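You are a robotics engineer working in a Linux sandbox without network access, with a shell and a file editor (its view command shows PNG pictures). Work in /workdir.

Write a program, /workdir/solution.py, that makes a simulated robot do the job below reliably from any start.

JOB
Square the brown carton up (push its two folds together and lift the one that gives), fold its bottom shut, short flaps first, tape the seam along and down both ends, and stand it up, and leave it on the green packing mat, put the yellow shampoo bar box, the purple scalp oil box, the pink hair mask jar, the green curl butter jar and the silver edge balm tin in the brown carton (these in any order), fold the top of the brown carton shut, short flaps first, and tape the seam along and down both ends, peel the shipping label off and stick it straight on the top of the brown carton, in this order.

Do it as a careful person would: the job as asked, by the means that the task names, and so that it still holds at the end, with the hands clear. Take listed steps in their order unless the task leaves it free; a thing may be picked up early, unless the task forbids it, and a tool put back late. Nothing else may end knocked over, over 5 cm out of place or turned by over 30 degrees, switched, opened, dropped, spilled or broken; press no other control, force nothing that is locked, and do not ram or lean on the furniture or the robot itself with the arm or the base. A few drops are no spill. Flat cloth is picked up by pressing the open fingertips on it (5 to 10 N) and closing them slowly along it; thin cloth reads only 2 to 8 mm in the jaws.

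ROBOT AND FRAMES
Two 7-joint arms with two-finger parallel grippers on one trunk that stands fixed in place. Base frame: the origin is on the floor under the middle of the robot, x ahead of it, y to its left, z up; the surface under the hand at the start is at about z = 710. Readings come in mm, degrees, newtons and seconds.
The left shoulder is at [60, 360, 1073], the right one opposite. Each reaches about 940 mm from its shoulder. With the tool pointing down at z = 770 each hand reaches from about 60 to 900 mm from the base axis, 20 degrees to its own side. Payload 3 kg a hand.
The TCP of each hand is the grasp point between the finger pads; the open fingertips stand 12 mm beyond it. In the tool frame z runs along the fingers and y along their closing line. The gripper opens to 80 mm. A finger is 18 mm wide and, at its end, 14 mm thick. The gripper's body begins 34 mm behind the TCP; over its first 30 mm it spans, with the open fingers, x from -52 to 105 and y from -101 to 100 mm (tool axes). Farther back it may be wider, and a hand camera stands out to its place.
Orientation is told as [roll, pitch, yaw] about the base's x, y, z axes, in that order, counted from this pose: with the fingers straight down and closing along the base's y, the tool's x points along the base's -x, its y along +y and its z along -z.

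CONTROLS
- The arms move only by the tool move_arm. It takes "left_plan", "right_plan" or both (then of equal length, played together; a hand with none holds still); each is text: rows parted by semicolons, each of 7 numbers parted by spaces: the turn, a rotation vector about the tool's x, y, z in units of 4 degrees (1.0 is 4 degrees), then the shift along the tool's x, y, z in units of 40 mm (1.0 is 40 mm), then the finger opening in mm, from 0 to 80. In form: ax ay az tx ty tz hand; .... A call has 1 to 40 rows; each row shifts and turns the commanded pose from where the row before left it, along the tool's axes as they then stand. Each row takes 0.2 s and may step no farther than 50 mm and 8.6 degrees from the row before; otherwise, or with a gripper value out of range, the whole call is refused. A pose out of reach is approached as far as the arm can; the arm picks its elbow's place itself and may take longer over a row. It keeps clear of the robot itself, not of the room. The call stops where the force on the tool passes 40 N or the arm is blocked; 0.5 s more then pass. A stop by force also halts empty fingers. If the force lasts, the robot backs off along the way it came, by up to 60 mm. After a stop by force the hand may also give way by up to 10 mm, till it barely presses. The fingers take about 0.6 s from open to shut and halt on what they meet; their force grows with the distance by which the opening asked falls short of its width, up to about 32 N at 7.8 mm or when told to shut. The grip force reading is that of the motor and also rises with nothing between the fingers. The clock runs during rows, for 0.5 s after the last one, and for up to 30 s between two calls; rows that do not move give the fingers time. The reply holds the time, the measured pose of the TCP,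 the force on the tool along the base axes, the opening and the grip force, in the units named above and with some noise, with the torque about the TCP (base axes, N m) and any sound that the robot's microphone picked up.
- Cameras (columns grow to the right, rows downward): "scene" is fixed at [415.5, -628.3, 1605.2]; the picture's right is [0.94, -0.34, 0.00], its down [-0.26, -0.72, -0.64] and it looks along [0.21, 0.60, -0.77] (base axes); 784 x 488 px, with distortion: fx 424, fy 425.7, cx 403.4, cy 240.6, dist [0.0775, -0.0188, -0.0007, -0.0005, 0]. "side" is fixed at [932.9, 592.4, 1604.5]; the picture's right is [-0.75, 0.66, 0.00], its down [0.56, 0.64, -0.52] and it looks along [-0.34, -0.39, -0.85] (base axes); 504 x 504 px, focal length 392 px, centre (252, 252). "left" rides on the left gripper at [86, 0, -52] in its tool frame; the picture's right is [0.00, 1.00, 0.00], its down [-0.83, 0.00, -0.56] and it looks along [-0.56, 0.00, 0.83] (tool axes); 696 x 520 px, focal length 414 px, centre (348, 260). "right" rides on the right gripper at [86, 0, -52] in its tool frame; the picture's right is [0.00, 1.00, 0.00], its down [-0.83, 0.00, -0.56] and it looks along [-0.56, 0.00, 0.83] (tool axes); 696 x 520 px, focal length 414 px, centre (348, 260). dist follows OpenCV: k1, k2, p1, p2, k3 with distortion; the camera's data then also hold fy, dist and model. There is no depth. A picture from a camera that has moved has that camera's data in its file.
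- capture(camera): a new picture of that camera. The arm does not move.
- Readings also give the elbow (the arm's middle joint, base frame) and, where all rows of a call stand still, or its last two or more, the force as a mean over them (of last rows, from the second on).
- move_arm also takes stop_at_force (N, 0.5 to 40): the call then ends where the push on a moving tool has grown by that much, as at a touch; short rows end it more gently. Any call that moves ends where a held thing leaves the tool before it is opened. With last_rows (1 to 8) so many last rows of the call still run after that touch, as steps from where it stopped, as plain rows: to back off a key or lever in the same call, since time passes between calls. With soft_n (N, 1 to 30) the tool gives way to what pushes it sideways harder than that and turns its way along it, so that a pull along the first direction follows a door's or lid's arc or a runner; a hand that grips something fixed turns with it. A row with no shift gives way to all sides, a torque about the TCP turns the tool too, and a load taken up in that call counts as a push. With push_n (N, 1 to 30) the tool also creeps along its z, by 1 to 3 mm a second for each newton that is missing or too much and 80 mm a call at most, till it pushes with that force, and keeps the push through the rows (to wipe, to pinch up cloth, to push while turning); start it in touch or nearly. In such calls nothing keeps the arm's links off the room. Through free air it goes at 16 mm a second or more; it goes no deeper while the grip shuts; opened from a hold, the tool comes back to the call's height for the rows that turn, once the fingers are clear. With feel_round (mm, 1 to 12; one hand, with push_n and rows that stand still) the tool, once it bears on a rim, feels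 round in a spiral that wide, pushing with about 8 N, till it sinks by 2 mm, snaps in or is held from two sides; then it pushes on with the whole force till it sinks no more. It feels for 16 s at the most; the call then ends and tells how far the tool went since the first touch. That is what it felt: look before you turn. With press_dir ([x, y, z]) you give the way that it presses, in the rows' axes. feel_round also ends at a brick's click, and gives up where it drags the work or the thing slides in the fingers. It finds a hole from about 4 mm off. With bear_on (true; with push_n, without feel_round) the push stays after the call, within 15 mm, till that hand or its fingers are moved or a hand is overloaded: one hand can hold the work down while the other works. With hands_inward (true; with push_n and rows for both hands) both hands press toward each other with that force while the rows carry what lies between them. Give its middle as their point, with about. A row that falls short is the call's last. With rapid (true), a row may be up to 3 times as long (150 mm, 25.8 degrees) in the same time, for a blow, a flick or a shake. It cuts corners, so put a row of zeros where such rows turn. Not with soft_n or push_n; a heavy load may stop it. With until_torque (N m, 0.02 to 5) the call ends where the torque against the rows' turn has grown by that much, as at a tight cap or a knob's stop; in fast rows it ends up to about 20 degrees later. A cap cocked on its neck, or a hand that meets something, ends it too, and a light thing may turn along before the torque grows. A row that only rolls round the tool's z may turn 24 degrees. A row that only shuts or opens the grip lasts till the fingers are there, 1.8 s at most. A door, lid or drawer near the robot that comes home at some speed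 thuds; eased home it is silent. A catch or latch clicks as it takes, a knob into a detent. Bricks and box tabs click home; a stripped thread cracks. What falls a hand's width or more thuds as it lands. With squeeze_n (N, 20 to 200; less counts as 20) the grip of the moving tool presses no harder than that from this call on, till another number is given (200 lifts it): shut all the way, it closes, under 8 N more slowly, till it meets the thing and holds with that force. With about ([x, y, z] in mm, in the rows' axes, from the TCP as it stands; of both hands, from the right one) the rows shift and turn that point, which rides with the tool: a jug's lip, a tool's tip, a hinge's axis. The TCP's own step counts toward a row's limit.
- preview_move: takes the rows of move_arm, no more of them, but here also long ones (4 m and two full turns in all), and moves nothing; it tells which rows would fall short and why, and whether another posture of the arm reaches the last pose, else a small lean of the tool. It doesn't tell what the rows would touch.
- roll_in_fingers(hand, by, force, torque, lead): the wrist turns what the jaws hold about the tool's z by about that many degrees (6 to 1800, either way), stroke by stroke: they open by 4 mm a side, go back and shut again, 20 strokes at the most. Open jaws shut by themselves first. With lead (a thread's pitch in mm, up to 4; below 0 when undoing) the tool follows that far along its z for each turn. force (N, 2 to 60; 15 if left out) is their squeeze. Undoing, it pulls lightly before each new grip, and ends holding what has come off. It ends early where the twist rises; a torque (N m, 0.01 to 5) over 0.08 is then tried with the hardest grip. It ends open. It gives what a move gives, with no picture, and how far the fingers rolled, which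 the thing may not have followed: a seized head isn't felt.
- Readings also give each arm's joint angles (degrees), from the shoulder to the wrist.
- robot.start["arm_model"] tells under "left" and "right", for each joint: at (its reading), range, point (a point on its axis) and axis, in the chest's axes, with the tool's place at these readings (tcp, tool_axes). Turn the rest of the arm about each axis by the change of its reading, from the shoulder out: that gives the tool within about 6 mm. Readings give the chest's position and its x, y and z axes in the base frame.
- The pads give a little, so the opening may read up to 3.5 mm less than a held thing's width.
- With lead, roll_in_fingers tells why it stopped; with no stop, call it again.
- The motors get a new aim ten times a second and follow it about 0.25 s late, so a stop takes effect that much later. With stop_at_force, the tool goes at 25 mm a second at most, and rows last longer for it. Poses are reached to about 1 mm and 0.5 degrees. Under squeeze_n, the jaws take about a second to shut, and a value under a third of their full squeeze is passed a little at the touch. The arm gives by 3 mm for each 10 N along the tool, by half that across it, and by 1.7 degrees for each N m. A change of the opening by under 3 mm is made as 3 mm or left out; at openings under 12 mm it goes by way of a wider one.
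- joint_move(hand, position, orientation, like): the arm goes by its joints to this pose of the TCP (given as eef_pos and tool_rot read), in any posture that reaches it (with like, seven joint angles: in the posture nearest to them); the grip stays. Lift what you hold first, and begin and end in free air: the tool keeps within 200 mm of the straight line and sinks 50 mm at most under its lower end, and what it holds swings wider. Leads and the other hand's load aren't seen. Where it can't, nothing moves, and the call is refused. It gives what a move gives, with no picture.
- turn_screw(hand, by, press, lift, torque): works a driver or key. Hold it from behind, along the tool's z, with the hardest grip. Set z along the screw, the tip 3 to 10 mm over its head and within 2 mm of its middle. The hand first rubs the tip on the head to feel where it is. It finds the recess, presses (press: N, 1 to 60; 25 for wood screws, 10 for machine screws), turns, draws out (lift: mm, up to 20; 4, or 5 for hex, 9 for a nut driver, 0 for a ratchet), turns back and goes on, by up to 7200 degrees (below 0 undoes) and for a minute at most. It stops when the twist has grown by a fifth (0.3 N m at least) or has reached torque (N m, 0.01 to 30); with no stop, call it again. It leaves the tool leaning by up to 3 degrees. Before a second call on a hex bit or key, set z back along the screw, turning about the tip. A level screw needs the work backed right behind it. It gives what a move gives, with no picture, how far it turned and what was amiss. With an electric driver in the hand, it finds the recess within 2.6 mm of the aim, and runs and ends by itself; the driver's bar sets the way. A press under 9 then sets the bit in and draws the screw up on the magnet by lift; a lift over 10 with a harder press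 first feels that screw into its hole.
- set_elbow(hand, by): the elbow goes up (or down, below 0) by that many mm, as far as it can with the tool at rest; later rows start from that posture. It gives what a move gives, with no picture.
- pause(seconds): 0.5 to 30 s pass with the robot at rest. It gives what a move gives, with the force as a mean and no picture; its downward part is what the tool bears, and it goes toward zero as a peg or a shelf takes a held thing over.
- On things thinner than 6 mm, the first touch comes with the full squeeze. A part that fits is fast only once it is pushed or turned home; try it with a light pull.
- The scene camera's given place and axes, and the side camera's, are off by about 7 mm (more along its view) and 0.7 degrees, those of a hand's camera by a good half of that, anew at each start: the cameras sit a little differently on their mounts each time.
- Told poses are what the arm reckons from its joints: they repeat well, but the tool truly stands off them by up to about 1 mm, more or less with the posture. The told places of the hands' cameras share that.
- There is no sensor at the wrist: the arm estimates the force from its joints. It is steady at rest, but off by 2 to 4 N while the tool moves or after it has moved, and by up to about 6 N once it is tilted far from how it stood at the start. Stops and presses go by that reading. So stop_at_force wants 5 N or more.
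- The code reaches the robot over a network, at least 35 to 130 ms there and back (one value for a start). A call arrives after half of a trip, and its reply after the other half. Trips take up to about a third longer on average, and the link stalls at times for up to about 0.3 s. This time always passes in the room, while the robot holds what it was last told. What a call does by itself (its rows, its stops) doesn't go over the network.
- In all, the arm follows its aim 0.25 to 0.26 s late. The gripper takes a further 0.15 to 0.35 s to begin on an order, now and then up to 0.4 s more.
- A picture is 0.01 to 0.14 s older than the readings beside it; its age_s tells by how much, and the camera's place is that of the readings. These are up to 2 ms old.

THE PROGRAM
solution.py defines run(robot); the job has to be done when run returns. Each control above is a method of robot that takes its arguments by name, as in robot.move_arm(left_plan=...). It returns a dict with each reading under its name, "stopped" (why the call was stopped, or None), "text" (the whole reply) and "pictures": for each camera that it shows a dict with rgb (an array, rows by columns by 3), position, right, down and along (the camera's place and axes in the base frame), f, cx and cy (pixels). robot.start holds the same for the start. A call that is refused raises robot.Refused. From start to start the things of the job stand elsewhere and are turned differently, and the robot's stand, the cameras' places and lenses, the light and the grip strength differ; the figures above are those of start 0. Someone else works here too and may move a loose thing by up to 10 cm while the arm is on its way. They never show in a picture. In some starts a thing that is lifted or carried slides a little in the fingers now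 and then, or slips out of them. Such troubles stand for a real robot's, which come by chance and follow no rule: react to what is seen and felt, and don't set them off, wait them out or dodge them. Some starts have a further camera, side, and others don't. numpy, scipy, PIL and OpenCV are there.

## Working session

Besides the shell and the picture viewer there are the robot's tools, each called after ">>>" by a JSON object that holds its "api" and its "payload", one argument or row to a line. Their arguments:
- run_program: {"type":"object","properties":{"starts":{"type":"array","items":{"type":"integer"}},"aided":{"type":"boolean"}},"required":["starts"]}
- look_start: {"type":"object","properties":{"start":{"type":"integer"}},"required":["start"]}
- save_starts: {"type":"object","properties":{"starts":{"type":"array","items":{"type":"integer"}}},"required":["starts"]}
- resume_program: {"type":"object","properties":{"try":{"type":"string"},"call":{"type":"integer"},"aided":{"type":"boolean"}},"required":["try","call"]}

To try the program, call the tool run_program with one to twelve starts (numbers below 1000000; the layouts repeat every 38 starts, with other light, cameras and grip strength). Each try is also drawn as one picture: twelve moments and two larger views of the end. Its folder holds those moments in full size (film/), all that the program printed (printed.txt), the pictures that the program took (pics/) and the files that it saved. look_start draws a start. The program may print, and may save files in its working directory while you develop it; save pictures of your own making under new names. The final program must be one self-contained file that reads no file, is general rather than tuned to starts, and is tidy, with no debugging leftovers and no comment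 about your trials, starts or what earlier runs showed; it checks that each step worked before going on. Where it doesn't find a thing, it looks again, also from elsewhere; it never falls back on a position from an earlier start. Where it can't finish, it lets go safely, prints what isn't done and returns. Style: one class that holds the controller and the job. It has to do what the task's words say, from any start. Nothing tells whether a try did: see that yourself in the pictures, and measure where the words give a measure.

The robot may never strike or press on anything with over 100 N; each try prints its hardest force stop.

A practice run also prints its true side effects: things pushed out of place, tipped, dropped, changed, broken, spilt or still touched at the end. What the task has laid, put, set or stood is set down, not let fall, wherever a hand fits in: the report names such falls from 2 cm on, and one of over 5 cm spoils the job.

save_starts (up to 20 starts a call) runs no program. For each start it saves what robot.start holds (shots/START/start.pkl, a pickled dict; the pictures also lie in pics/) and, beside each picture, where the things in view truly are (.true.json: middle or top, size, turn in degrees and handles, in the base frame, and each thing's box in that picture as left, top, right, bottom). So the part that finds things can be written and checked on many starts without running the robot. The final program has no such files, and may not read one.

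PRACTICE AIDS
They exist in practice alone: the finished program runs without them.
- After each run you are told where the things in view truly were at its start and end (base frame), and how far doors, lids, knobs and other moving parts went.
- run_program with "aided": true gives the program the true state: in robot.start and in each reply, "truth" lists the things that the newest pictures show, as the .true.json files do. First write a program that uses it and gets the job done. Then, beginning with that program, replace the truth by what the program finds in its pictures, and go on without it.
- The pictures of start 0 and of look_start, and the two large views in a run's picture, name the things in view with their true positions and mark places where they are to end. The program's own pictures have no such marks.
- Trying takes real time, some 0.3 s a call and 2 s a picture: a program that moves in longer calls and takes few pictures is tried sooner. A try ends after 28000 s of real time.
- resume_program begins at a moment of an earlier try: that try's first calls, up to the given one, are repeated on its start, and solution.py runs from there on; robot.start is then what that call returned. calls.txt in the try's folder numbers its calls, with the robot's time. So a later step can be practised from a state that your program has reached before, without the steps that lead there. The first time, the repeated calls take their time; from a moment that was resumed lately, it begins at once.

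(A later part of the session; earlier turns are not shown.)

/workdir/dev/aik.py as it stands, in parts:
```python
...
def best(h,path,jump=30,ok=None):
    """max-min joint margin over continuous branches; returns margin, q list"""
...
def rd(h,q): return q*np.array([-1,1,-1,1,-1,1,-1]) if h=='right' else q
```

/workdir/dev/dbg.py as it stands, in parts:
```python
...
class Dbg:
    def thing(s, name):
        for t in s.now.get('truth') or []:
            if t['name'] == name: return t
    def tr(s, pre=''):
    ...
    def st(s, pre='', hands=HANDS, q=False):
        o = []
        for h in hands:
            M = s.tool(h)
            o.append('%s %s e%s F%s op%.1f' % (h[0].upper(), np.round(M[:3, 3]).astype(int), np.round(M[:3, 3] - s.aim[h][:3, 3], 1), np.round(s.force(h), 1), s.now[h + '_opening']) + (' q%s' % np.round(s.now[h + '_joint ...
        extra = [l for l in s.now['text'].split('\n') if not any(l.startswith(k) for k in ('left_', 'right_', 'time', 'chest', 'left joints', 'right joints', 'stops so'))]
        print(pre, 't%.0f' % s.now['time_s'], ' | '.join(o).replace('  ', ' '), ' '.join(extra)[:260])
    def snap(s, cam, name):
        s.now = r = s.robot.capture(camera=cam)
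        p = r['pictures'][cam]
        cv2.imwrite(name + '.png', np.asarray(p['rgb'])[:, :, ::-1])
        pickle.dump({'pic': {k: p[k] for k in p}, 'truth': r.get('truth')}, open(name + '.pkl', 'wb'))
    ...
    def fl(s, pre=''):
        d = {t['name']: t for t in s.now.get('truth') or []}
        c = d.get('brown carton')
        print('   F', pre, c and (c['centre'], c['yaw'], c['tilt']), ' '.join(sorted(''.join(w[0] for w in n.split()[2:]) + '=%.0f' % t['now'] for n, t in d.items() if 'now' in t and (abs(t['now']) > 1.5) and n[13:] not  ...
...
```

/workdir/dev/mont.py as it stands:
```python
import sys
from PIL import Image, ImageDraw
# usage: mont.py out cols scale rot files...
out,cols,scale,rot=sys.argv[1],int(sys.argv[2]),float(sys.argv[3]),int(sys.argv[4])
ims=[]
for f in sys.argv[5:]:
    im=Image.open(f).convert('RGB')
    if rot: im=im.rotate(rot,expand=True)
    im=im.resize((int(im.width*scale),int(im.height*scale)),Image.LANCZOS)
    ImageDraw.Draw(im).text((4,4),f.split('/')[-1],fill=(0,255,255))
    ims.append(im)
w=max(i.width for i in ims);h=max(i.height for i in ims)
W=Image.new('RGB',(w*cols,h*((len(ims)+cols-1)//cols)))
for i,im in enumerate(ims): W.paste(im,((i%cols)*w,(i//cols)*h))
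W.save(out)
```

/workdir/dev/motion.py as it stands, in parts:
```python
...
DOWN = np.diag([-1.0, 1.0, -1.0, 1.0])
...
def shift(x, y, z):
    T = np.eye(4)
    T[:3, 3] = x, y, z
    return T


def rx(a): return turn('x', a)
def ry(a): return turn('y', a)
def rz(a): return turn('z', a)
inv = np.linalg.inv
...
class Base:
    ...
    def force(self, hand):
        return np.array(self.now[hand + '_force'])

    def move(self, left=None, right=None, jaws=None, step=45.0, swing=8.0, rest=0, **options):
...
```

```bash
cd /workdir
cat dev/chk.py; cat > dev/t1.py <<'E'
import sys; sys.path.insert(0,'dev')
from motion import *
from aik import *
np.set_printoptions(suppress=True,linewidth=200)
for cx,cy in ((580,-45),(620,55),(720,155),(720,-45),(600,155)):
  K0=shift(cx,cy,712)
  def T(a): return K0@shift(0,77,0)@rx(-a)@shift(0,-77,0)
  for psi in (0,20,40):
    for yaw in (0,180):
      for endyaw in (0,90,-90):
        # grip in carton coords: tool z along +s
        g=shift(0,-76.75,14)@ry(psi)@rx(180)@rz(yaw)@DOWN
        path=[T(68)@shift(0,-76.75,14)@rx(-14)@shift(0,76.75,-14)@g]
        mid=T(82)@shift(0,0,114)
        for t in np.linspace(0,1,12):
            c=shift(*(mid[:3,3]*(1-t)+np.array([cx,cy,712+65])*t+[0,0,50*np.sin(np.pi*t)]))@rz(endyaw*t)@rx(-82-98*t)@shift(0,0,-114)
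            path.append(c@g)
        v,q=best('right',path)
        if v>0: print(cx,cy,psi,yaw,endyaw,round(v,1),np.round(rd('right',q[0])),np.round(rd('right',q[-1])))
E
python3 dev/t1.py
```

```text
import sys; sys.path.insert(0,'/workdir/dev')
from motion import *; from kin import ARM
np.set_printoptions(suppress=True, linewidth=160)
Q0={'left':np.array([-4.1,-23.8,3,151.8,1.5,51.9,-2.3]),'right':np.array([4.1,-23.8,-3,151.8,-1.5,51.9,2.3])}
def hand_spheres(op):
    S=[]
    for s in (-1,1):
        for z,r,o in ((5,8,7),(-8,9,8),(-22,11,12)): S.append((0,s*(op/2+o),z,r))
    for y in np.linspace(-81,81,7):
        for z in (-54,-74,-94): S.append((0,y,z,22))
    S+=[(-38,0,-63,17),(93,0,-66,21),(62,0,-82,10),(40,0,-95,10),(0,0,-130,46),(0,0,-160,46)]
    return np.array(S,float)
def world(T,S): return np.c_[S[:,:3]@T[:3,:3].T+T[:3,3],S[:,3]]
def arm_spheres(h,q):
    T,P,A=ARM[h].fk(q)
    w=T[:3,3]-207*T[:3,2]
    pts=[(w,50),(w-35*T[:3,2],48),(P[5],58),((P[5]+w)/2,52)]
    for t in np.linspace(0,1,7)[1:]: pts.append((P[5]*(1-t)+P[3]*t,62))
    return np.array([np.r_[p,r] for p,r in pts])
def ss(A,B): return (np.linalg.norm(A[:,None,:3]-B[None,:,:3],axis=2)-A[:,None,3]-B[None,:,3]).min()
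def sbox(S,T,half):
    d=np.abs((S[:,:3]-T[:3,3])@T[:3,:3])-half
    return (np.linalg.norm(np.maximum(d,0),axis=1)+np.minimum(d.max(1),0)-S[:,3]).min()
GUN=np.array([(x,-17,0,17) for x in range(-140,-20,20)]+[(35+28*cosd(a),9+28*sind(a),0,31) for a in range(0,360,45)]+[(x,y,z,14) for x,y in ((142,-52),(125,-32),(105,-35)) for z in (-16,0,16)],float)
def dense(path,step=40,swing=12):
    out=[path[0]]
    for a,b in zip(path,path[1:]):
        n=int(np.ceil(max(np.linalg.norm(a[:3,3]-b[:3,3])/step,angle_between(a,b)/swing,1)))
        out+=[blend(a,b,(i+1)/n) for i in range(n)]
    return out
def follow(h,path,q=None):
    q=Q0[h] if q is None else q
    qs=[];worst=0
    for i,T in enumerate(path):
        q,e,a=ARM[h].ik(T,q,it=60 if i==0 else 22)
        worst=max(worst,e+3*a); qs.append(q)
    return np.array(qs),worst
def viahome(h,path):
    T0=ARM[h].fk(Q0[h])[0]
    pre=dense([T0,path[0]],80,20)
    qs,_=follow(h,pre)
    return follow(h,path,qs[-1])
if __name__=='__main__':
    T,P,A=ARM['left'].fk(Q0['left']); print(np.round(P),np.round(A,2),np.round(T))
580 -45 0 0 0 53.2 [ 24.  46.  -9. 113. 112.  97. -67.] [ 73.  40. -41. 103.  33.  50.  17.]
580 -45 0 0 90 49.6 [ 24.  46.  -9. 113. 112.  97. -67.] [-35.  49.  73. 124. -60.  57. -16.]
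580 -45 20 0 0 47.0 [-16.  48.  35. 121. 115.  68. -85.] [ 91.  45. -53. 114.  43.  28.  14.]
580 -45 20 0 90 38.2 [-25.  55.  45. 121. 110.  60. -88.] [ 33.  15.   2. 134.  40.  25. -91.]
580 -45 40 0 0 5.9 [ -6.  42.  30. 129. 146.  75. -94.] [ 99.  54. -55. 119.  56.   7.  11.]
580 -45 40 0 90 28.8 [ -36.   67.   57.  125.  132.   54. -115.] [ -33.   34.   64.  138.   37.   11. -103.]
580 -45 40 180 0 5.8 [ -6.  42.  30. 129. 146.  75.  86.] [ 69.  48. -25.  87. 149. -27.  80.]
580 -45 40 180 90 3.1 [-36.  67.  57. 125. 132.  54.  65.] [-25.  27.  57. 136.  54.  16.  65.]
620 55 0 0 0 45.9 [ 29.  53.  -6.  97. 118.  88. -61.] [ 56.  50. -22.  74.  19.  59.  32.]
620 55 0 0 90 24.8 [ 29.  53.  -6.  97. 118.  88. -61.] [ 64.  32. -25. 107.  18.  45. -61.]
620 55 0 0 -90 18.3 [ 29.  53.  -6.  97. 118.  88. -61.] [ 71.  81. -78.  64.  77.  84.  98.]
620 55 20 0 0 40.7 [ -8.  59.  40. 104. 118.  57. -85.] [ 79.  53. -44.  90.  31.  37.  29.]
620 55 20 0 90 40.8 [ -8.  59.  40. 104. 118.  57. -85.] [ 34.  27.   5. 116.  29.  28. -76.]
620 55 40 0 0 0.4 [  -7.   57.   42.  110.  147.   61. -103.] [ 96.  68. -60.  97.  50.  21.  26.]
620 55 40 0 90 22.7 [ -22.   74.   59.  108.  138.   49. -118.] [  17.   28.   23.  118.   64.   24. -112.]
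720 155 40 0 0 8.8 [   7.   76.   47.   70.  140.   40. -100.] [ 61.  81. -45.  37.  15.  43.  53.]
720 155 40 0 90 20.1 [   7.   76.   47.   70.  140.   40. -100.] [  6.  55.  40.  88.   8.  24. -70.]
720 -45 0 0 0 37.4 [ 16.  62.  -5.  80. 108.  91. -52.] [ 43.  55. -20.  65.  18.  63.  23.]
720 -45 0 0 -90 13.1 [ 16.  62.  -5.  80. 108.  91. -52.] [ 37.  71. -36.  40.  35.  76. 104.]
720 -45 20 0 0 43.5 [ -1.  56.  21.  94. 113.  68. -67.] [ 64.  54. -41.  85.  33.  36.  17.]
720 -45 20 0 90 37.9 [ -1.  56.  21.  94. 113.  68. -67.] [  5.  33.  23. 108.  11.  33. -76.]
720 -45 40 0 0 22.2 [-20.  65.  47. 100. 128.  50. -94.] [ 79.  66. -54.  93.  56.  17.   8.]
720 -45 40 0 90 32.9 [-20.  65.  47. 100. 128.  50. -94.] [  -5.   35.   31.  110.   42.   31. -106.]
600 155 0 0 0 14.9 [ 23.  58.  13.  87. 114.  72. -64.] [49. 66. -2. 42.  2. 72. 47.]
600 155 20 0 0 34.9 [  5.  63.  39.  94. 127.  54. -88.] [ 74.  60. -36.  69.  20.  46.  44.]
600 155 20 0 90 35.0 [  5.  63.  39.  94. 127.  54. -88.] [ 54.  34.  -8. 104.  35.  32. -70.]
600 155 40 0 90 16.8 [  -8.   79.   60.   97.  145.   49. -124.] [  62.   35.  -18.  106.   82.   35. -109.]
```

```bash
cd /workdir; cat > dev/e33.py <<'E'
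class X(Base, Dbg): pass
def touch(point, normal, R):
    corner = min((R[:3, :3] @ [x, 0, 12] for x in (-9, 9)), key=lambda c: c @ normal)
    return shift(*(np.asarray(point, float) - corner)) @ R
def run(robot):
    b = X(robot)
    b.jaws = {'left': 80, 'right': 44}
    K = shift(626, 58.5, 712) @ rz(1)
    def T(a): return shift(0, 77, 0) @ rx(-a) @ shift(0, -77, 0)
    def L(tilt): return rx(-tilt) @ rz(-90) @ DOWN
    def R(tilt): return rx(tilt) @ rz(90) @ DOWN
    def on(a, p, n, Rm): return K @ touch((T(a) @ np.r_[p, 1])[:3], T(a)[:3, :3] @ n, Rm)
    def block(a, gap=0): return on(a, [0, 78.5 + gap, 100], [0, 1, 0], L(62))
    def push(a, gap=0, s=162): return on(a, [0, -78.5 - gap, s], [0, -1, 0], R(45))
    def catch(a, gap=0): return on(a, [0, -60, 179.5 + gap], [0, 0, 1], L(30 + max(a - 45, 0) * 0.3))
    def rep(n):
        b.st(n); c = b.thing('brown carton'); print('      ', c and (c['centre'], c['yaw'], c['tilt']))
    up = shift(0, 0, 130)
    b.move(shift(600, 260, 1000) @ L(20), shift(600, -150, 1000) @ R(20), jaws={'left': 80, 'right': 80}); b.st('up', q=True)
    b.move([up @ block(0, 40), block(0, 15), block(0, 1.5)], [up @ push(0, 40), push(0, 15), push(0, 1.5)], step=25); b.st('at', q=True)
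    b.snap('side', 's0')
    for a in (5, 10, 15, 20):
        b.move(block(a, 1.5), push(a), step=6); rep('a%d' % a)
    b.move([block(20, 70), shift(0, 0, 130) @ block(20, 70), catch(42, 50), catch(42)], step=25); rep('catch'); b.snap('side', 's1')
    for a in (26, 32, 36, 40):
        b.move(right=push(a), step=6); rep('a%d' % a)
    b.move(right=push(40, 60), step=15); rep('off')
    for a in (50, 58, 64, 68):
        b.move(catch(a), step=6); rep('a%d' % a)
    b.snap('side', 's2')
    g = shift(0, -76.75, 14) @ ry(20) @ rx(180) @ DOWN
    grip = K @ T(68) @ shift(0, -76.75, 14) @ rx(-12) @ shift(0, 76.75, -14) @ g
    b.move(right=[shift(0, -90, 120) @ grip, grip @ shift(0, 0, -70)], step=25); b.st('before', q=True); b.snap('right', 'r0')
    b.move(right=grip, step=15); rep('in')
    b.move(jaws={'right': 0}, rest=3); rep('shut'); b.snap('side', 's3')
    b.move([catch(68, 40), shift(0, 120, 80) @ catch(68, 40), shift(500, 400, 1020) @ L(0)]); rep('left off')
    mid = (b.aim['right'] @ inv(g) @ shift(0, 0, 114))[:3, 3]
    end = np.array([640, 42, 712 + 65 + 12])
    for t in np.linspace(0, 1, 7)[1:]:
        c = shift(*(mid * (1 - t) + end * t + [0, 0, 55 * np.sin(np.pi * t)])) @ rz(90 * t) @ rx(-80 - 100 * t) @ shift(0, 0, -114)
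        b.move(right=c @ g, step=20, swing=5); rep('t%.1f' % t)
    b.st('over', q=True)
    b.move(right=shift(0, 0, -25) @ b.aim['right'], step=4, stop_at_force=5); rep('down')
    b.move(jaws={'right': 40}, rest=2); b.move(right=shift(0, 0, 100) @ b.aim['right']); b.snap('side', 's4'); b.fl(); b.tr()
E
cat dev/motion.py dev/dbg.py dev/e33.py > solution.py
```

```text
(no output)
```

>>> {"api": "resume_program", "payload": {
  "try": "037_start0",
  "call": 183,
  "aided": true
}}

```text
start 0: the program ran to its end; ended at 338 s after 35 calls; force stops 0; side effects: none; picture: runs/040_start0/film.png
truly, at the start (base frame, mm): brown carton middle [675.0, 123.0, 714.0], turned -85.0 degrees; green packing mat top [660.0, 55.0, 712.0], turned -90.0 degrees; yellow shampoo bar box middle [687.0, 489.0, 725.0], turned -23.0 degrees; brown carton inside top [631.0, 119.0, 790.0], turned -85.0 degrees; purple scalp oil box middle [729.0, 384.0, 727.0], turned -65.0 degrees; pink hair mask jar middle [592.0, 341.0, 731.0], turned 34.0 degrees; green curl butter jar middle [403.0, 332.0, 731.0], turned 111.0 degrees; silver edge balm tin middle [920.0, 211.0, 724.0], turned 70.0 degrees; shipping label middle [706.0, -417.0, 785.0], turned -95.0 degrees; brown carton back bottom flap middle [600.0, -34.0, 723.0], turned to 0.0 degrees (shut 90.0, open 0.0); brown carton right bottom flap middle [607.0, -64.0, 716.0], turned to -0.0 degrees (shut 90.0, open 0.0); brown carton back wall middle [689.0, -26.0, 723.0], turned to 178.0 degrees (shut 90.0, open 0.0); brown carton front bottom flap middle [586.0, 115.0, 714.0], turned to 0.0 degrees (shut 90.0, open 0.0); brown carton right wall middle [692.0, -56.0, 716.0], turned to 2.0 degrees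 (shut 90.0, open 0.0); brown carton left bottom flap middle [588.0, 146.0, 720.0], turned to 0.0 degrees (shut 90.0, open 0.0); red tape gun middle [620.0, -250.0, 739.0], turned 0.0 degrees
truly, at the end (base frame, mm): brown carton middle [568.0, 38.0, 764.0], turned 89.0 degrees; yellow shampoo bar box middle [687.0, 489.0, 725.0], turned -23.0 degrees; brown carton inside top [645.0, 37.0, 720.0], turned 89.0 degrees; purple scalp oil box middle [729.0, 384.0, 727.0], turned -65.0 degrees; pink hair mask jar middle [582.0, 354.0, 731.0], turned 51.0 degrees; green curl butter jar middle [403.0, 332.0, 731.0], turned 111.0 degrees; silver edge balm tin middle [920.0, 211.0, 724.0], turned 70.0 degrees; shipping label middle [706.0, -417.0, 785.0], turned -95.0 degrees; brown carton front top flap middle [568.0, 38.0, 853.0], turned to -0.1 degrees (shut 90.0, open 0.0); brown carton right top flap middle [646.0, 147.0, 849.0], turned to -0.0 degrees (shut 90.0, open 0.0); brown carton left top flap middle [644.0, -67.0, 849.0], turned to 0.0 degrees (shut 90.0, open 0.0); brown carton back top flap middle [721.0, 43.0, 853.0], turned to 1.2 degrees (shut 90.0, open 0.0); brown carton right wall middle [646.0, 147.0, 764.0], turned to 87.5 degrees (shut 90.0, open 0.0); brown carton left wall middle [644.0, -67.0, 764.0], turned to 87.5 degrees (shut 90.0, open 0.0); brown carton back wall middle [722.0, 43.0, 764.0], turned to 92.5 degrees (shut 90.0, open 0.0); brown carton front bottom flap middle [606.0, 38.0, 714.0], turned to 90.1 degrees (shut 90.0, open 0.0)
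truly, parts that move: brown carton back bottom flap turns from 90 (shut) to 0 (open) degrees: 0 at the start, 0 to 90.3 on the way, 90.1 at the end; brown carton right bottom flap turns from 90 (shut) to 0 (open) degrees: -0 at the start, -0 to 90 on the way, 89.8 at the end; brown carton back wall turns from 90 (shut) to 0 (open) degrees: 178 at the start, 92.5 to 178 on the way, 92.5 at the end; brown carton front bottom flap turns from 90 (shut) to 0 (open) degrees: 0 at the start, 0 to 90.3 on the way, 90.1 at the end; brown carton right wall turns from 90 (shut) to 0 (open) degrees: 2 at the start, 2 to 87.5 on the way, 87.5 at the end; brown carton left bottom flap turns from 90 (shut) to 0 (open) degrees: 0 at the start, 0 to 90 on the way, 89.9 at the end; brown carton left wall turns from 90 (shut) to 0 (open) degrees: 87.5 at the start, 87.5 to 87.5 on the way, 87.5 at the end; brown carton back top flap turns from 90 (shut) to 0 (open) degrees: 1.2 at the start, 0.6 to 1.2 on the way, 1.2 at the end
e[-0.1 0.3 -0.8] F[0.9 0.1 0.8] op80.1 | R [627 60 976] e[ 1.1 0.1 -0.2] F[-0.6 -0.5 -0.4] op79.8 
       ([612.0, 226.0, 867.0], 4.0, 180)
before t317 L [622 265 910] e[-0.1 0.3 -0.8] F[ 1.2 1.8 -0.8] op80.1 q[ -48  28  52 124  24  39 -108] | R [604 25 848] e[ 1.9 -0.6 0.1] F[-2.2 0.7 0.9] op79.8 q[-25 66 51 111 105 53 -88] 
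in t319 L [622 265 910] e[-0.1 0.2 -0.7] F[ 1.2 1.9 -0.5] op80.1 | R [627 91 860] e[ 1.7 -0.1 0. ] F[-2.5 0.2 -0.1] op79.8 
       ([612.0, 226.0, 867.0], 4.0, 180)
shut t321 L [622 265 910] e[ 0.  0.2 -0.8] F[ 1.2 1.8 -0.5] op80.1 | R [628 91 860] e[ 2.3 -0.3 0.3] F[-2.7 0.  1. ] op2.2 
       ([612.0, 227.0, 867.0], 4.0, 180)
left off t324 L [ 499 401 1018] e[-0.8 1.4 -1.5] F[ 1.6 2.3 -0.8] op80.1 | R [628 91 860] e[ 2.2 0.1 -0.1] F[-1.8 0.6 -0.6] op2.2 
       ([612.0, 227.0, 868.0], 4.0, 179)
t0.2 t326 L [ 500 400 1019] e[-0.3 0.2 -1. ] F[ 1.1 1.7 -0.6] op80.1 | R [652 88 914] e[ 2.2 -0.7 -0.6] F[-1.1 0.6 -2.1] op2.2 
       ([605.0, 213.0, 883.0], 18.0, 165)
t0.3 t327 L [ 500 400 1019] e[-0.3 0.2 -1. ] F[ 0.6 1.7 -0.3] op80.1 | R [662 95 955] e[ 2. -0.6 -0.1] F[-1.1 -1.5 -1. ] op2.2 
       ([591.0, 192.0, 888.0], 32.0, 149)
t0.5 t329 L [ 500 400 1019] e[-0.4 0.3 -1. ] F[0.1 1.5 0.2] op80.1 | R [653 102 974] e[ 1.9 -0.6 0.2] F[-1.2 -0.9 -1.7] op2.2 
       ([575.0, 162.0, 877.0], 47.0, 135)
t0.7 t331 L [ 500 400 1019] e[-0.4 0.4 -1.1] F[0.1 2. 0.1] op80.1 | R [629 100 967] e[2.1 0.1 0.6] F[-0.7 -0.2 -1.6] op2.2 
       ([562.0, 123.0, 849.0], 61.0, 121)
t0.8 t332 L [ 500 400 1019] e[-0.3 0.3 -1.1] F[0.1 1.8 0.1] op80.1 | R [596 80 937] e[ 2.6 -0.3 0.8] F[-1.4 -0.8 -0.6] op2.2 
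       ([557.0, 81.0, 805.0], 76.0, 106)
t1.0 t334 L [ 499 400 1019] e[-0.8 0.5 -0.9] F[0.3 1.2 1.2] op80.1 | R [567 46 902] e[ 3.8 4.1 13. ] F[-0.4 8.5 21.2] op2.2 
       ([567.0, 38.0, 764.0], 87.0, 90)
over t334 L [ 499 400 1019] e[-0.8 0.5 -0.9] F[0.3 1.2 1.2] op80.1 q[ -60 -24  53 142  24  56 -113] | R [567 46 902] e[ 3.8 4.1 13. ] F[-0.4 8.5 21.2] op2.2 q[ 13 28 25 115 11 28 -65] 
down t335 L [ 500 400 1019] e[-0.5 0.2 -0.9] F[0.8 2.2 0.4] op80.1 | R [567 46 900] e[0. 0. 0.] F[ 0.4 -0.6 0.1] op2.2 stopped in row 3 (right hand): the force on the tool changed by as much as was asked; the commanded pose now lies on the row's line, as far along as the tool got
       ([568.0, 38.0, 764.0], 89.0, 90)
   F  ([568.0, 38.0, 764.0], 89.0, 90) fbf=90 rw=88
   T  C[568.0, 38.0, 764.0] y89.0 t90 btf=1.2 bw=92.5 fbf=90.1 ftf=-0.1 ltf=0.0 lw=87.5 rtf=-0.0 rw=87.5
```

```bash
cd /workdir; head -36 runs/040_start0/printed.txt | cut -c1-230; python3 dev/mont.py v/m.png 3 0.9 0 runs/040_start0/s0.png runs/040_start0/s1.png runs/040_start0/s2.png runs/040_start0/s3.png runs/040_start0/s4.png runs/040_start0/r0.png
```

```text
up t285 L [ 600 260 1000] e[-0.1 0.1 -0.5] F[0.3 1.1 0.8] op80.1 q[-50  8 56 126 18 49 -96] | R [ 601 -150 1000] e[ 1.2 -0.2 0.2] F[-0.5 0.3 -1.6] op79.8 q[-15  9 33 122 20 46 -86] 
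at t289 L [624 154 809] e[ 0.2 0.8 -0.3] F[1.6 2.6 0.1] op80.1 q[ -43  58  54 117  38  31 -129] | R [629 -37 875] e[ 1.3 -0.8 -1.2] F[-0.1 -0.2 -1.7] op79.8 q[ -14  38  41 113  43  28 -110] 
a5 t290 L [624 163 808] e[ 0.  1.4 -0.8] F[1.7 1.7 0.7] op80.1 | R [629 -21 889] e[ 1.4 -1. -0.1] F[ 0.7 -0.9 0.1] op79.8 
       ([623.0, -6.0, 842.0], 1.0, 91)
a10 t292 L [624 172 806] e[ 0.1 1.3 -1.3] F[1.8 2.1 0.2] op80.1 | R [628 -5 900] e[ 1.4 -0.4 -0.9] F[ 0. -1. 0.] op79.8 
       ([623.0, 6.0, 856.0], 1.0, 97)
a15 t293 L [624 180 804] e[ 0.2 0.9 -1.2] F[1.5 1.6 0.7] op80.1 | R [629 12 911] e[ 2.1 -0.6 0.2] F[-1.6 -2.7 0.6] op79.8 
       ([623.0, 19.0, 867.0], 1.0, 102)
a20 t294 L [624 188 802] e[ 0.  1.2 -0.6] F[1.3 2.9 0.3] op80.1 | R [628 29 919] e[ 1.4 -0.9 -0.7] F[-1. -0.4 -0.2] op79.8 
       ([623.0, 34.0, 878.0], 1.0, 107)
catch t298 L [624 168 942] e[-0.5 0.2 -1.5] F[1.5 1.8 1.3] op80.1 | R [628 29 919] e[ 1.3 -0.8 -0.5] F[-0.5 0.1 -0.4] op79.8 
       ([623.0, 34.0, 878.0], 1.0, 107)
a26 t300 L [624 168 942] e[-0.4 0.6 -1.4] F[1.7 1.3 1. ] op80.1 | R [628 51 927] e[ 1.8 -0.6 -0.7] F[-2.1 -0.9 0.7] op79.8 
       ([622.0, 52.0, 889.0], 1.0, 113)
a32 t301 L [624 168 942] e[-0.4 0.6 -1.4] F[1.7 1.3 1. ] op80.1 | R [628 74 934] e[ 1.9 -0.4 -0.4] F[-1.1 0. -1.2] op79.8 
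       ([622.0, 72.0, 897.0], 1.0, 119)
a36 t302 L [624 168 942] e[-0.4 0.5 -1.4] F[1.7 1.3 0.9] op80.1 | R [628 90 936] e[ 2.2 -0.2 -1.1] F[-0.9 0.4 -1.1] op79.8 
       ([622.0, 87.0, 902.0], 1.0, 123)
a40 t304 L [624 168 942] e[-0.4 0.6 -1.3] F[1.7 1.4 1.1] op80.1 | R [628 106 937] e[ 2.3 -0.1 -0.9] F[-0.8 0.4 -2. ] op79.8 
       ([622.0, 108.0, 907.0], 1.0, 130)
off t305 L [624 168 942] e[-0.5 0.6 -1.3] F[1.5 1.5 1.6] op80.1 | R [627 59 977] e[ 1.1 -0.3 0.1] F[-0.2 0.8 -0.4] op79.8 
       ([622.0, 108.0, 907.0], 1.0, 130)
a50 t308 L [624 199 937] e[ 0.1 0.4 -0.6] F[1.1 2.4 0.3] op80.1 | R [627 60 976] e[ 1.2 0.1 -0.3] F[-0.2 0.2 -0.7] op79.8 
       ([621.0, 135.0, 909.0], 1.0, 137)
a58 t310 L [623 229 927] e[-0.1 0.1 -1.1] F[1.1 0.9 0.8] op80.1 | R [627 60 976] e[ 1.2 0.2 -0.2] F[ 0.5 0. -0.4] op79.8 
       ([612.0, 231.0, 872.0], 7.0, 173)
a64 t311 L [622 252 917] e[-0.3 0.6 -1. ] F[1.6 0.3 1. ] op80.1 | R [627 60 976] e[ 1.2 0. -0.2] F[-0.3 0. -0.3] op79.8 
       ([612.0, 226.0, 867.0], 4.0, 180)
a68 t312 L [622 265 910] e[-0.1 0.3 -0.8] F[0.9 0.1 0.8] op80.1 | R [627 60 976] e[ 1.1 0.1 -0.2] F[-0.6 -0.5 -0.4] op79.8 
       ([612.0, 226.0, 867.0], 4.0, 180)
before t317 L [622 265 910] e[-0.1 0.3 -0.8] F[ 1.2 1.8 -0.8] op80.1 q[ -48  28  52 124  24  39 -108] | R [604 25 848] e[ 1.9 -0.6 0.1] F[-2.2 0.7 0.9] op79.8 q[-25 66 51 111 105 53 -88] 
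in t319 L [622 265 910] e[-0.1 0.2 -0.7] F[ 1.2 1.9 -0.5] op80.1 | R [627 91 860] e[ 1.7 -0.1 0. ] F[-2.5 0.2 -0.1] op79.8 
       ([612.0, 226.0, 867.0], 4.0, 180)
shut t321 L [622 265 910] e[ 0.  0.2 -0.8] F[ 1.2 1.8 -0.5] op80.1 | R [628 91 860] e[ 2.3 -0.3 0.3] F[-2.7 0.  1. ] op2.2 
       ([612.0, 227.0, 867.0], 4.0, 180)
left off t324 L [ 499 401 1018] e[-0.8 1.4 -1.5] F[ 1.6 2.3 -0.8] op80.1 | R [628 91 860] e[ 2.2 0.1 -0.1] F[-1.8 0.6 -0.6] op2.2 
```

View /workdir/v/m.png

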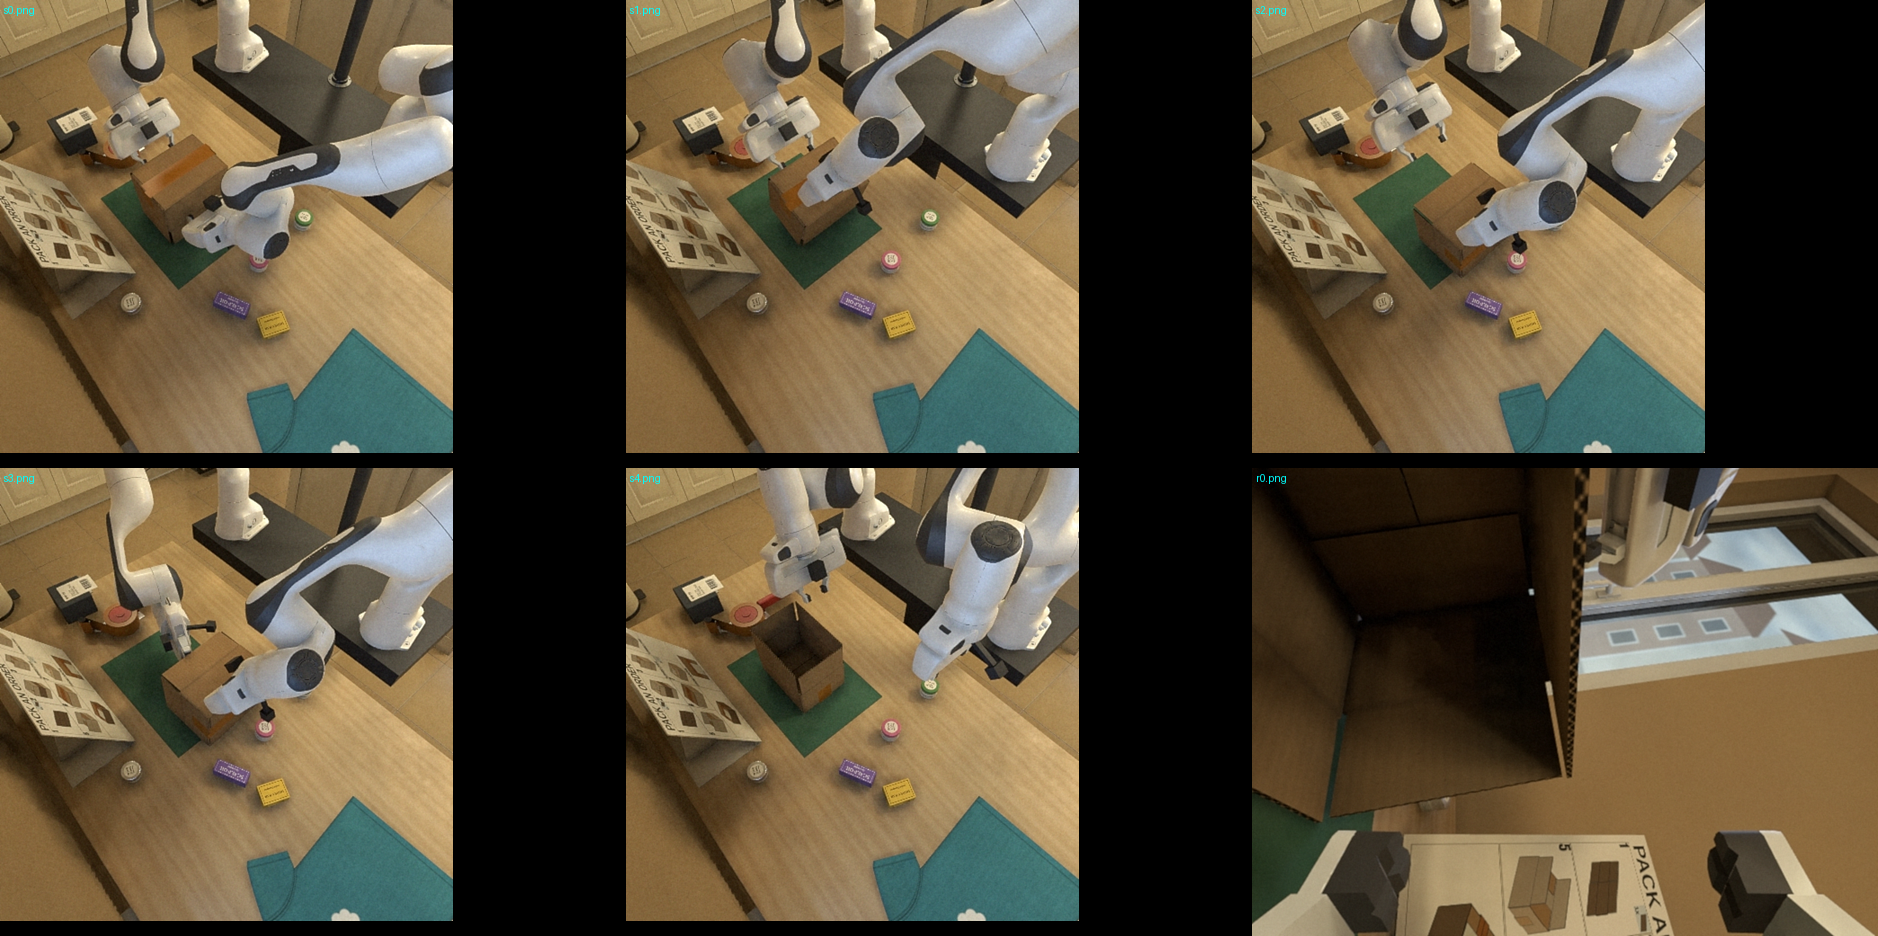

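```bash
cd /workdir
tail -3 runs/040_start0/calls.txt | cut -c1-200; cat > dev/e34.py <<'E'
class X(Base, Dbg): pass
def run(robot):
    b = X(robot)
    b.jaws = {'left': 80, 'right': 40}
    b.move(None, shift(520, -330, 1000) @ DOWN)
    C = shift(645, 40.5, 719)
    def show():
        b.now = robot.capture(camera='side')
        print([(t['name'].split()[0], t['centre'], t['tilt']) for t in b.now['truth'] if t['name'].split()[0] in ('pink', 'green', 'yellow', 'purple', 'silver') and 'mat' not in t['name']]); b.fl()
    def pick(x, y, z, yaw=0):
        T = shift(x, y, z) @ rz(yaw) @ DOWN
        b.move([shift(x, y, 950) @ rz(yaw) @ DOWN, shift(0, 0, 40) @ T], jaws={'left': 80}); b.move(T, step=20)
        b.move(jaws={'left': 0}); b.move(shift(x, y, 960) @ rz(yaw) @ DOWN, rest=3); b.st('held', ['left'])
    pick(582, 354, 750)
    b.move(C @ shift(0, 45, 240) @ DOWN); b.move(C @ shift(0, 45, 142) @ DOWN, step=15); b.st('in', ['left'])
    b.move(jaws={'left': 62}, rest=4); b.st('open', ['left']); b.move(C @ shift(0, 45, 240) @ DOWN); show()
    pick(403, 332, 750)
    b.move(C @ shift(20, 0, 240) @ DOWN); b.move(C @ shift(20, 0, 130) @ DOWN, step=15)
    for z in (120, 110, 100, 90, 80):
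        ok = b.move(C @ shift(20, 0, z) @ DOWN, step=5, rest=2); b.st('z%d' % z, ['left']); b.fl()
        if not ok or b.force('left')[2] > 10: break
    b.snap('side', 's0'); b.snap('left', 'l0')
    b.move(jaws={'left': 62}, rest=4); b.st('open', ['left']); b.move(C @ shift(20, 0, 240) @ DOWN); show()
E
cat dev/motion.py dev/dbg.py dev/e34.py > solution.py
```

```text
216 337.0 s move_arm
217 338.2 s move_arm
218 338.3 s capture
```

>>> {"api": "resume_program", "payload": {
  "try": "040_start0",
  "call": 218,
  "aided": true
}}

```text
start 0: the program ran to its end; ended at 385 s after 26 calls; force stops 0; side effects: pk mask was dropped, not set down; pink hair mask jar was let fall 9 cm into its place; green curl butter jar was let fall 4 cm into its place; picture: runs/041_start0/film.png
truly, at the start (base frame, mm): brown carton middle [675.0, 123.0, 714.0], turned -85.0 degrees; green packing mat top [660.0, 55.0, 712.0], turned -90.0 degrees; yellow shampoo bar box middle [687.0, 489.0, 725.0], turned -23.0 degrees; brown carton inside top [631.0, 119.0, 790.0], turned -85.0 degrees; purple scalp oil box middle [729.0, 384.0, 727.0], turned -65.0 degrees; pink hair mask jar middle [592.0, 341.0, 731.0], turned 34.0 degrees; green curl butter jar middle [403.0, 332.0, 731.0], turned 111.0 degrees; silver edge balm tin middle [920.0, 211.0, 724.0], turned 70.0 degrees; shipping label middle [706.0, -417.0, 785.0], turned -95.0 degrees; brown carton back bottom flap middle [600.0, -34.0, 723.0], turned to 0.0 degrees (shut 90.0, open 0.0); brown carton right bottom flap middle [607.0, -64.0, 716.0], turned to -0.0 degrees (shut 90.0, open 0.0); brown carton back wall middle [689.0, -26.0, 723.0], turned to 178.0 degrees (shut 90.0, open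 0.0); brown carton front bottom flap middle [586.0, 115.0, 714.0], turned to 0.0 degrees (shut 90.0, open 0.0); brown carton right wall middle [692.0, -56.0, 716.0], turned to 2.0 degrees (shut 90.0, open 0.0); brown carton left bottom flap middle [588.0, 146.0, 720.0], turned to 0.0 degrees (shut 90.0, open 0.0); red tape gun middle [620.0, -250.0, 739.0], turned 0.0 degrees
truly, at the end (base frame, mm): brown carton middle [566.0, 37.0, 764.0], turned 90.0 degrees; green packing mat top [660.0, 55.0, 712.0], turned -90.0 degrees; yellow shampoo bar box middle [687.0, 489.0, 725.0], turned -23.0 degrees; brown carton inside top [643.0, 37.0, 720.0], turned 90.0 degrees; purple scalp oil box middle [729.0, 384.0, 727.0], turned -65.0 degrees; pink hair mask jar middle [642.0, 89.0, 740.0], turned 51.0 degrees; green curl butter jar middle [663.0, 40.0, 737.0], turned 112.0 degrees; silver edge balm tin middle [920.0, 211.0, 724.0], turned 70.0 degrees; shipping label middle [706.0, -417.0, 785.0], turned -95.0 degrees; brown carton back top flap middle [720.0, 43.0, 853.0], turned to -1.2 degrees (shut 90.0, open 0.0); brown carton front top flap middle [565.0, 37.0, 853.0], turned to -1.0 degrees (shut 90.0, open 0.0); brown carton right top flap middle [642.0, 147.0, 849.0], turned to -0.0 degrees (shut 90.0, open 0.0); brown carton left top flap middle [643.0, -67.0, 849.0], turned to 0.0 degrees (shut 90.0, open 0.0); brown carton back wall middle [720.0, 43.0, 764.0], turned to 92.5 degrees (shut 90.0, open 0.0); brown carton right wall middle [643.0, 147.0, 764.0], turned to 87.5 degrees (shut 90.0, open 0.0); brown carton left wall middle [643.0, -67.0, 764.0], turned to 87.5 degrees (shut 90.0, open 0.0)
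truly, parts that move: brown carton back bottom flap turns from 90 (shut) to 0 (open) degrees: 0 at the start, 0 to 90.3 on the way, 90 at the end; brown carton right bottom flap turns from 90 (shut) to 0 (open) degrees: -0 at the start, -0 to 90 on the way, 89.8 at the end; brown carton back wall turns from 90 (shut) to 0 (open) degrees: 178 at the start, 92.5 to 178 on the way, 92.5 at the end; brown carton front bottom flap turns from 90 (shut) to 0 (open) degrees: 0 at the start, 0 to 90.3 on the way, 90.1 at the end; brown carton right wall turns from 90 (shut) to 0 (open) degrees: 2 at the start, 2 to 87.5 on the way, 87.5 at the end; brown carton left bottom flap turns from 90 (shut) to 0 (open) degrees: 0 at the start, 0 to 90 on the way, 89.8 at the end; brown carton left wall turns from 90 (shut) to 0 (open) degrees: 87.5 at the start, 87.5 to 87.5 on the way, 87.5 at the end; brown carton back top flap turns from 90 (shut) to 0 (open) degrees: 1.2 at the start, -1.9 to 1.2 on the way, -1.2 at the end
held t350 L [582 355 959] e[-0.3 0.7 -0.9] F[ 0.  1.4 -0.1] op50.7 
in t355 L [646 86 861] e[0.7 0.9 0.2] F[0.8 1.8 0.3] op50.7 
open t357 L [645 87 861] e[-0.2 1.4 0.1] F[0.9 1.8 0.2] op61.6 heard: thud
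[('yellow', [687.0, 489.0, 725.0], 0), ('purple', [729.0, 384.0, 727.0], 0), ('pink', [646.0, 87.0, 740.0], 0), ('green', [403.0, 332.0, 731.0], 0), ('silver', [920.0, 211.0, 724.0], 0)]
   F  ([568.0, 38.0, 764.0], 89.0, 90) bbf=90 rw=88
held t369 L [403 332 960] e[-0.1 0.1 0. ] F[0.3 0.9 0.1] op50.4 
z120 t375 L [666 40 840] e[ 0.7 -0.3 0.5] F[1. 2. 1.5] op50.4 
   F  ([568.0, 38.0, 764.0], 89.0, 90) bbf=90 rw=88
z110 t377 L [665 40 830] e[ 0.4 -0.4 0.6] F[1.4 0.2 1.7] op50.4 
   F  ([567.0, 38.0, 764.0], 89.0, 89) bbf=90 ftf=-4 rw=88
z100 t378 L [665 40 820] e[ 0.4 -0.8 1.4] F[0.3 1.1 5.1] op50.4 
   F  ([567.0, 38.0, 764.0], 89.0, 89) bbf=90 btf=-2 fbf=90 ftf=-6
z90 t380 L [665 41 810] e[0. 0.3 0.9] F[2.3 2.4 2.3] op50.4 
   F  ([567.0, 38.0, 764.0], 89.0, 89) bbf=90 btf=-2 fbf=90 ftf=-8 lbf=90 rw=88
z80 t381 L [666 41 801] e[0.6 0.2 1.6] F[1.7 1. 3.3] op50.4 
   F  ([567.0, 38.0, 764.0], 89.0, 89) bbf=90 btf=-2 fbf=90 ftf=-9 lbf=90 rw=88
open t383 L [666 41 800] e[0.7 0.1 0.6] F[1.5 0.8 3.3] op61.6 
[('yellow', [687.0, 489.0, 725.0], 0), ('purple', [729.0, 384.0, 727.0], 0), ('pink', [642.0, 89.0, 740.0], 0), ('green', [663.0, 40.0, 737.0], 0), ('silver', [920.0, 211.0, 724.0], 0)]
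   F  ([566.0, 37.0, 764.0], 90.0, 90) rw=88
```

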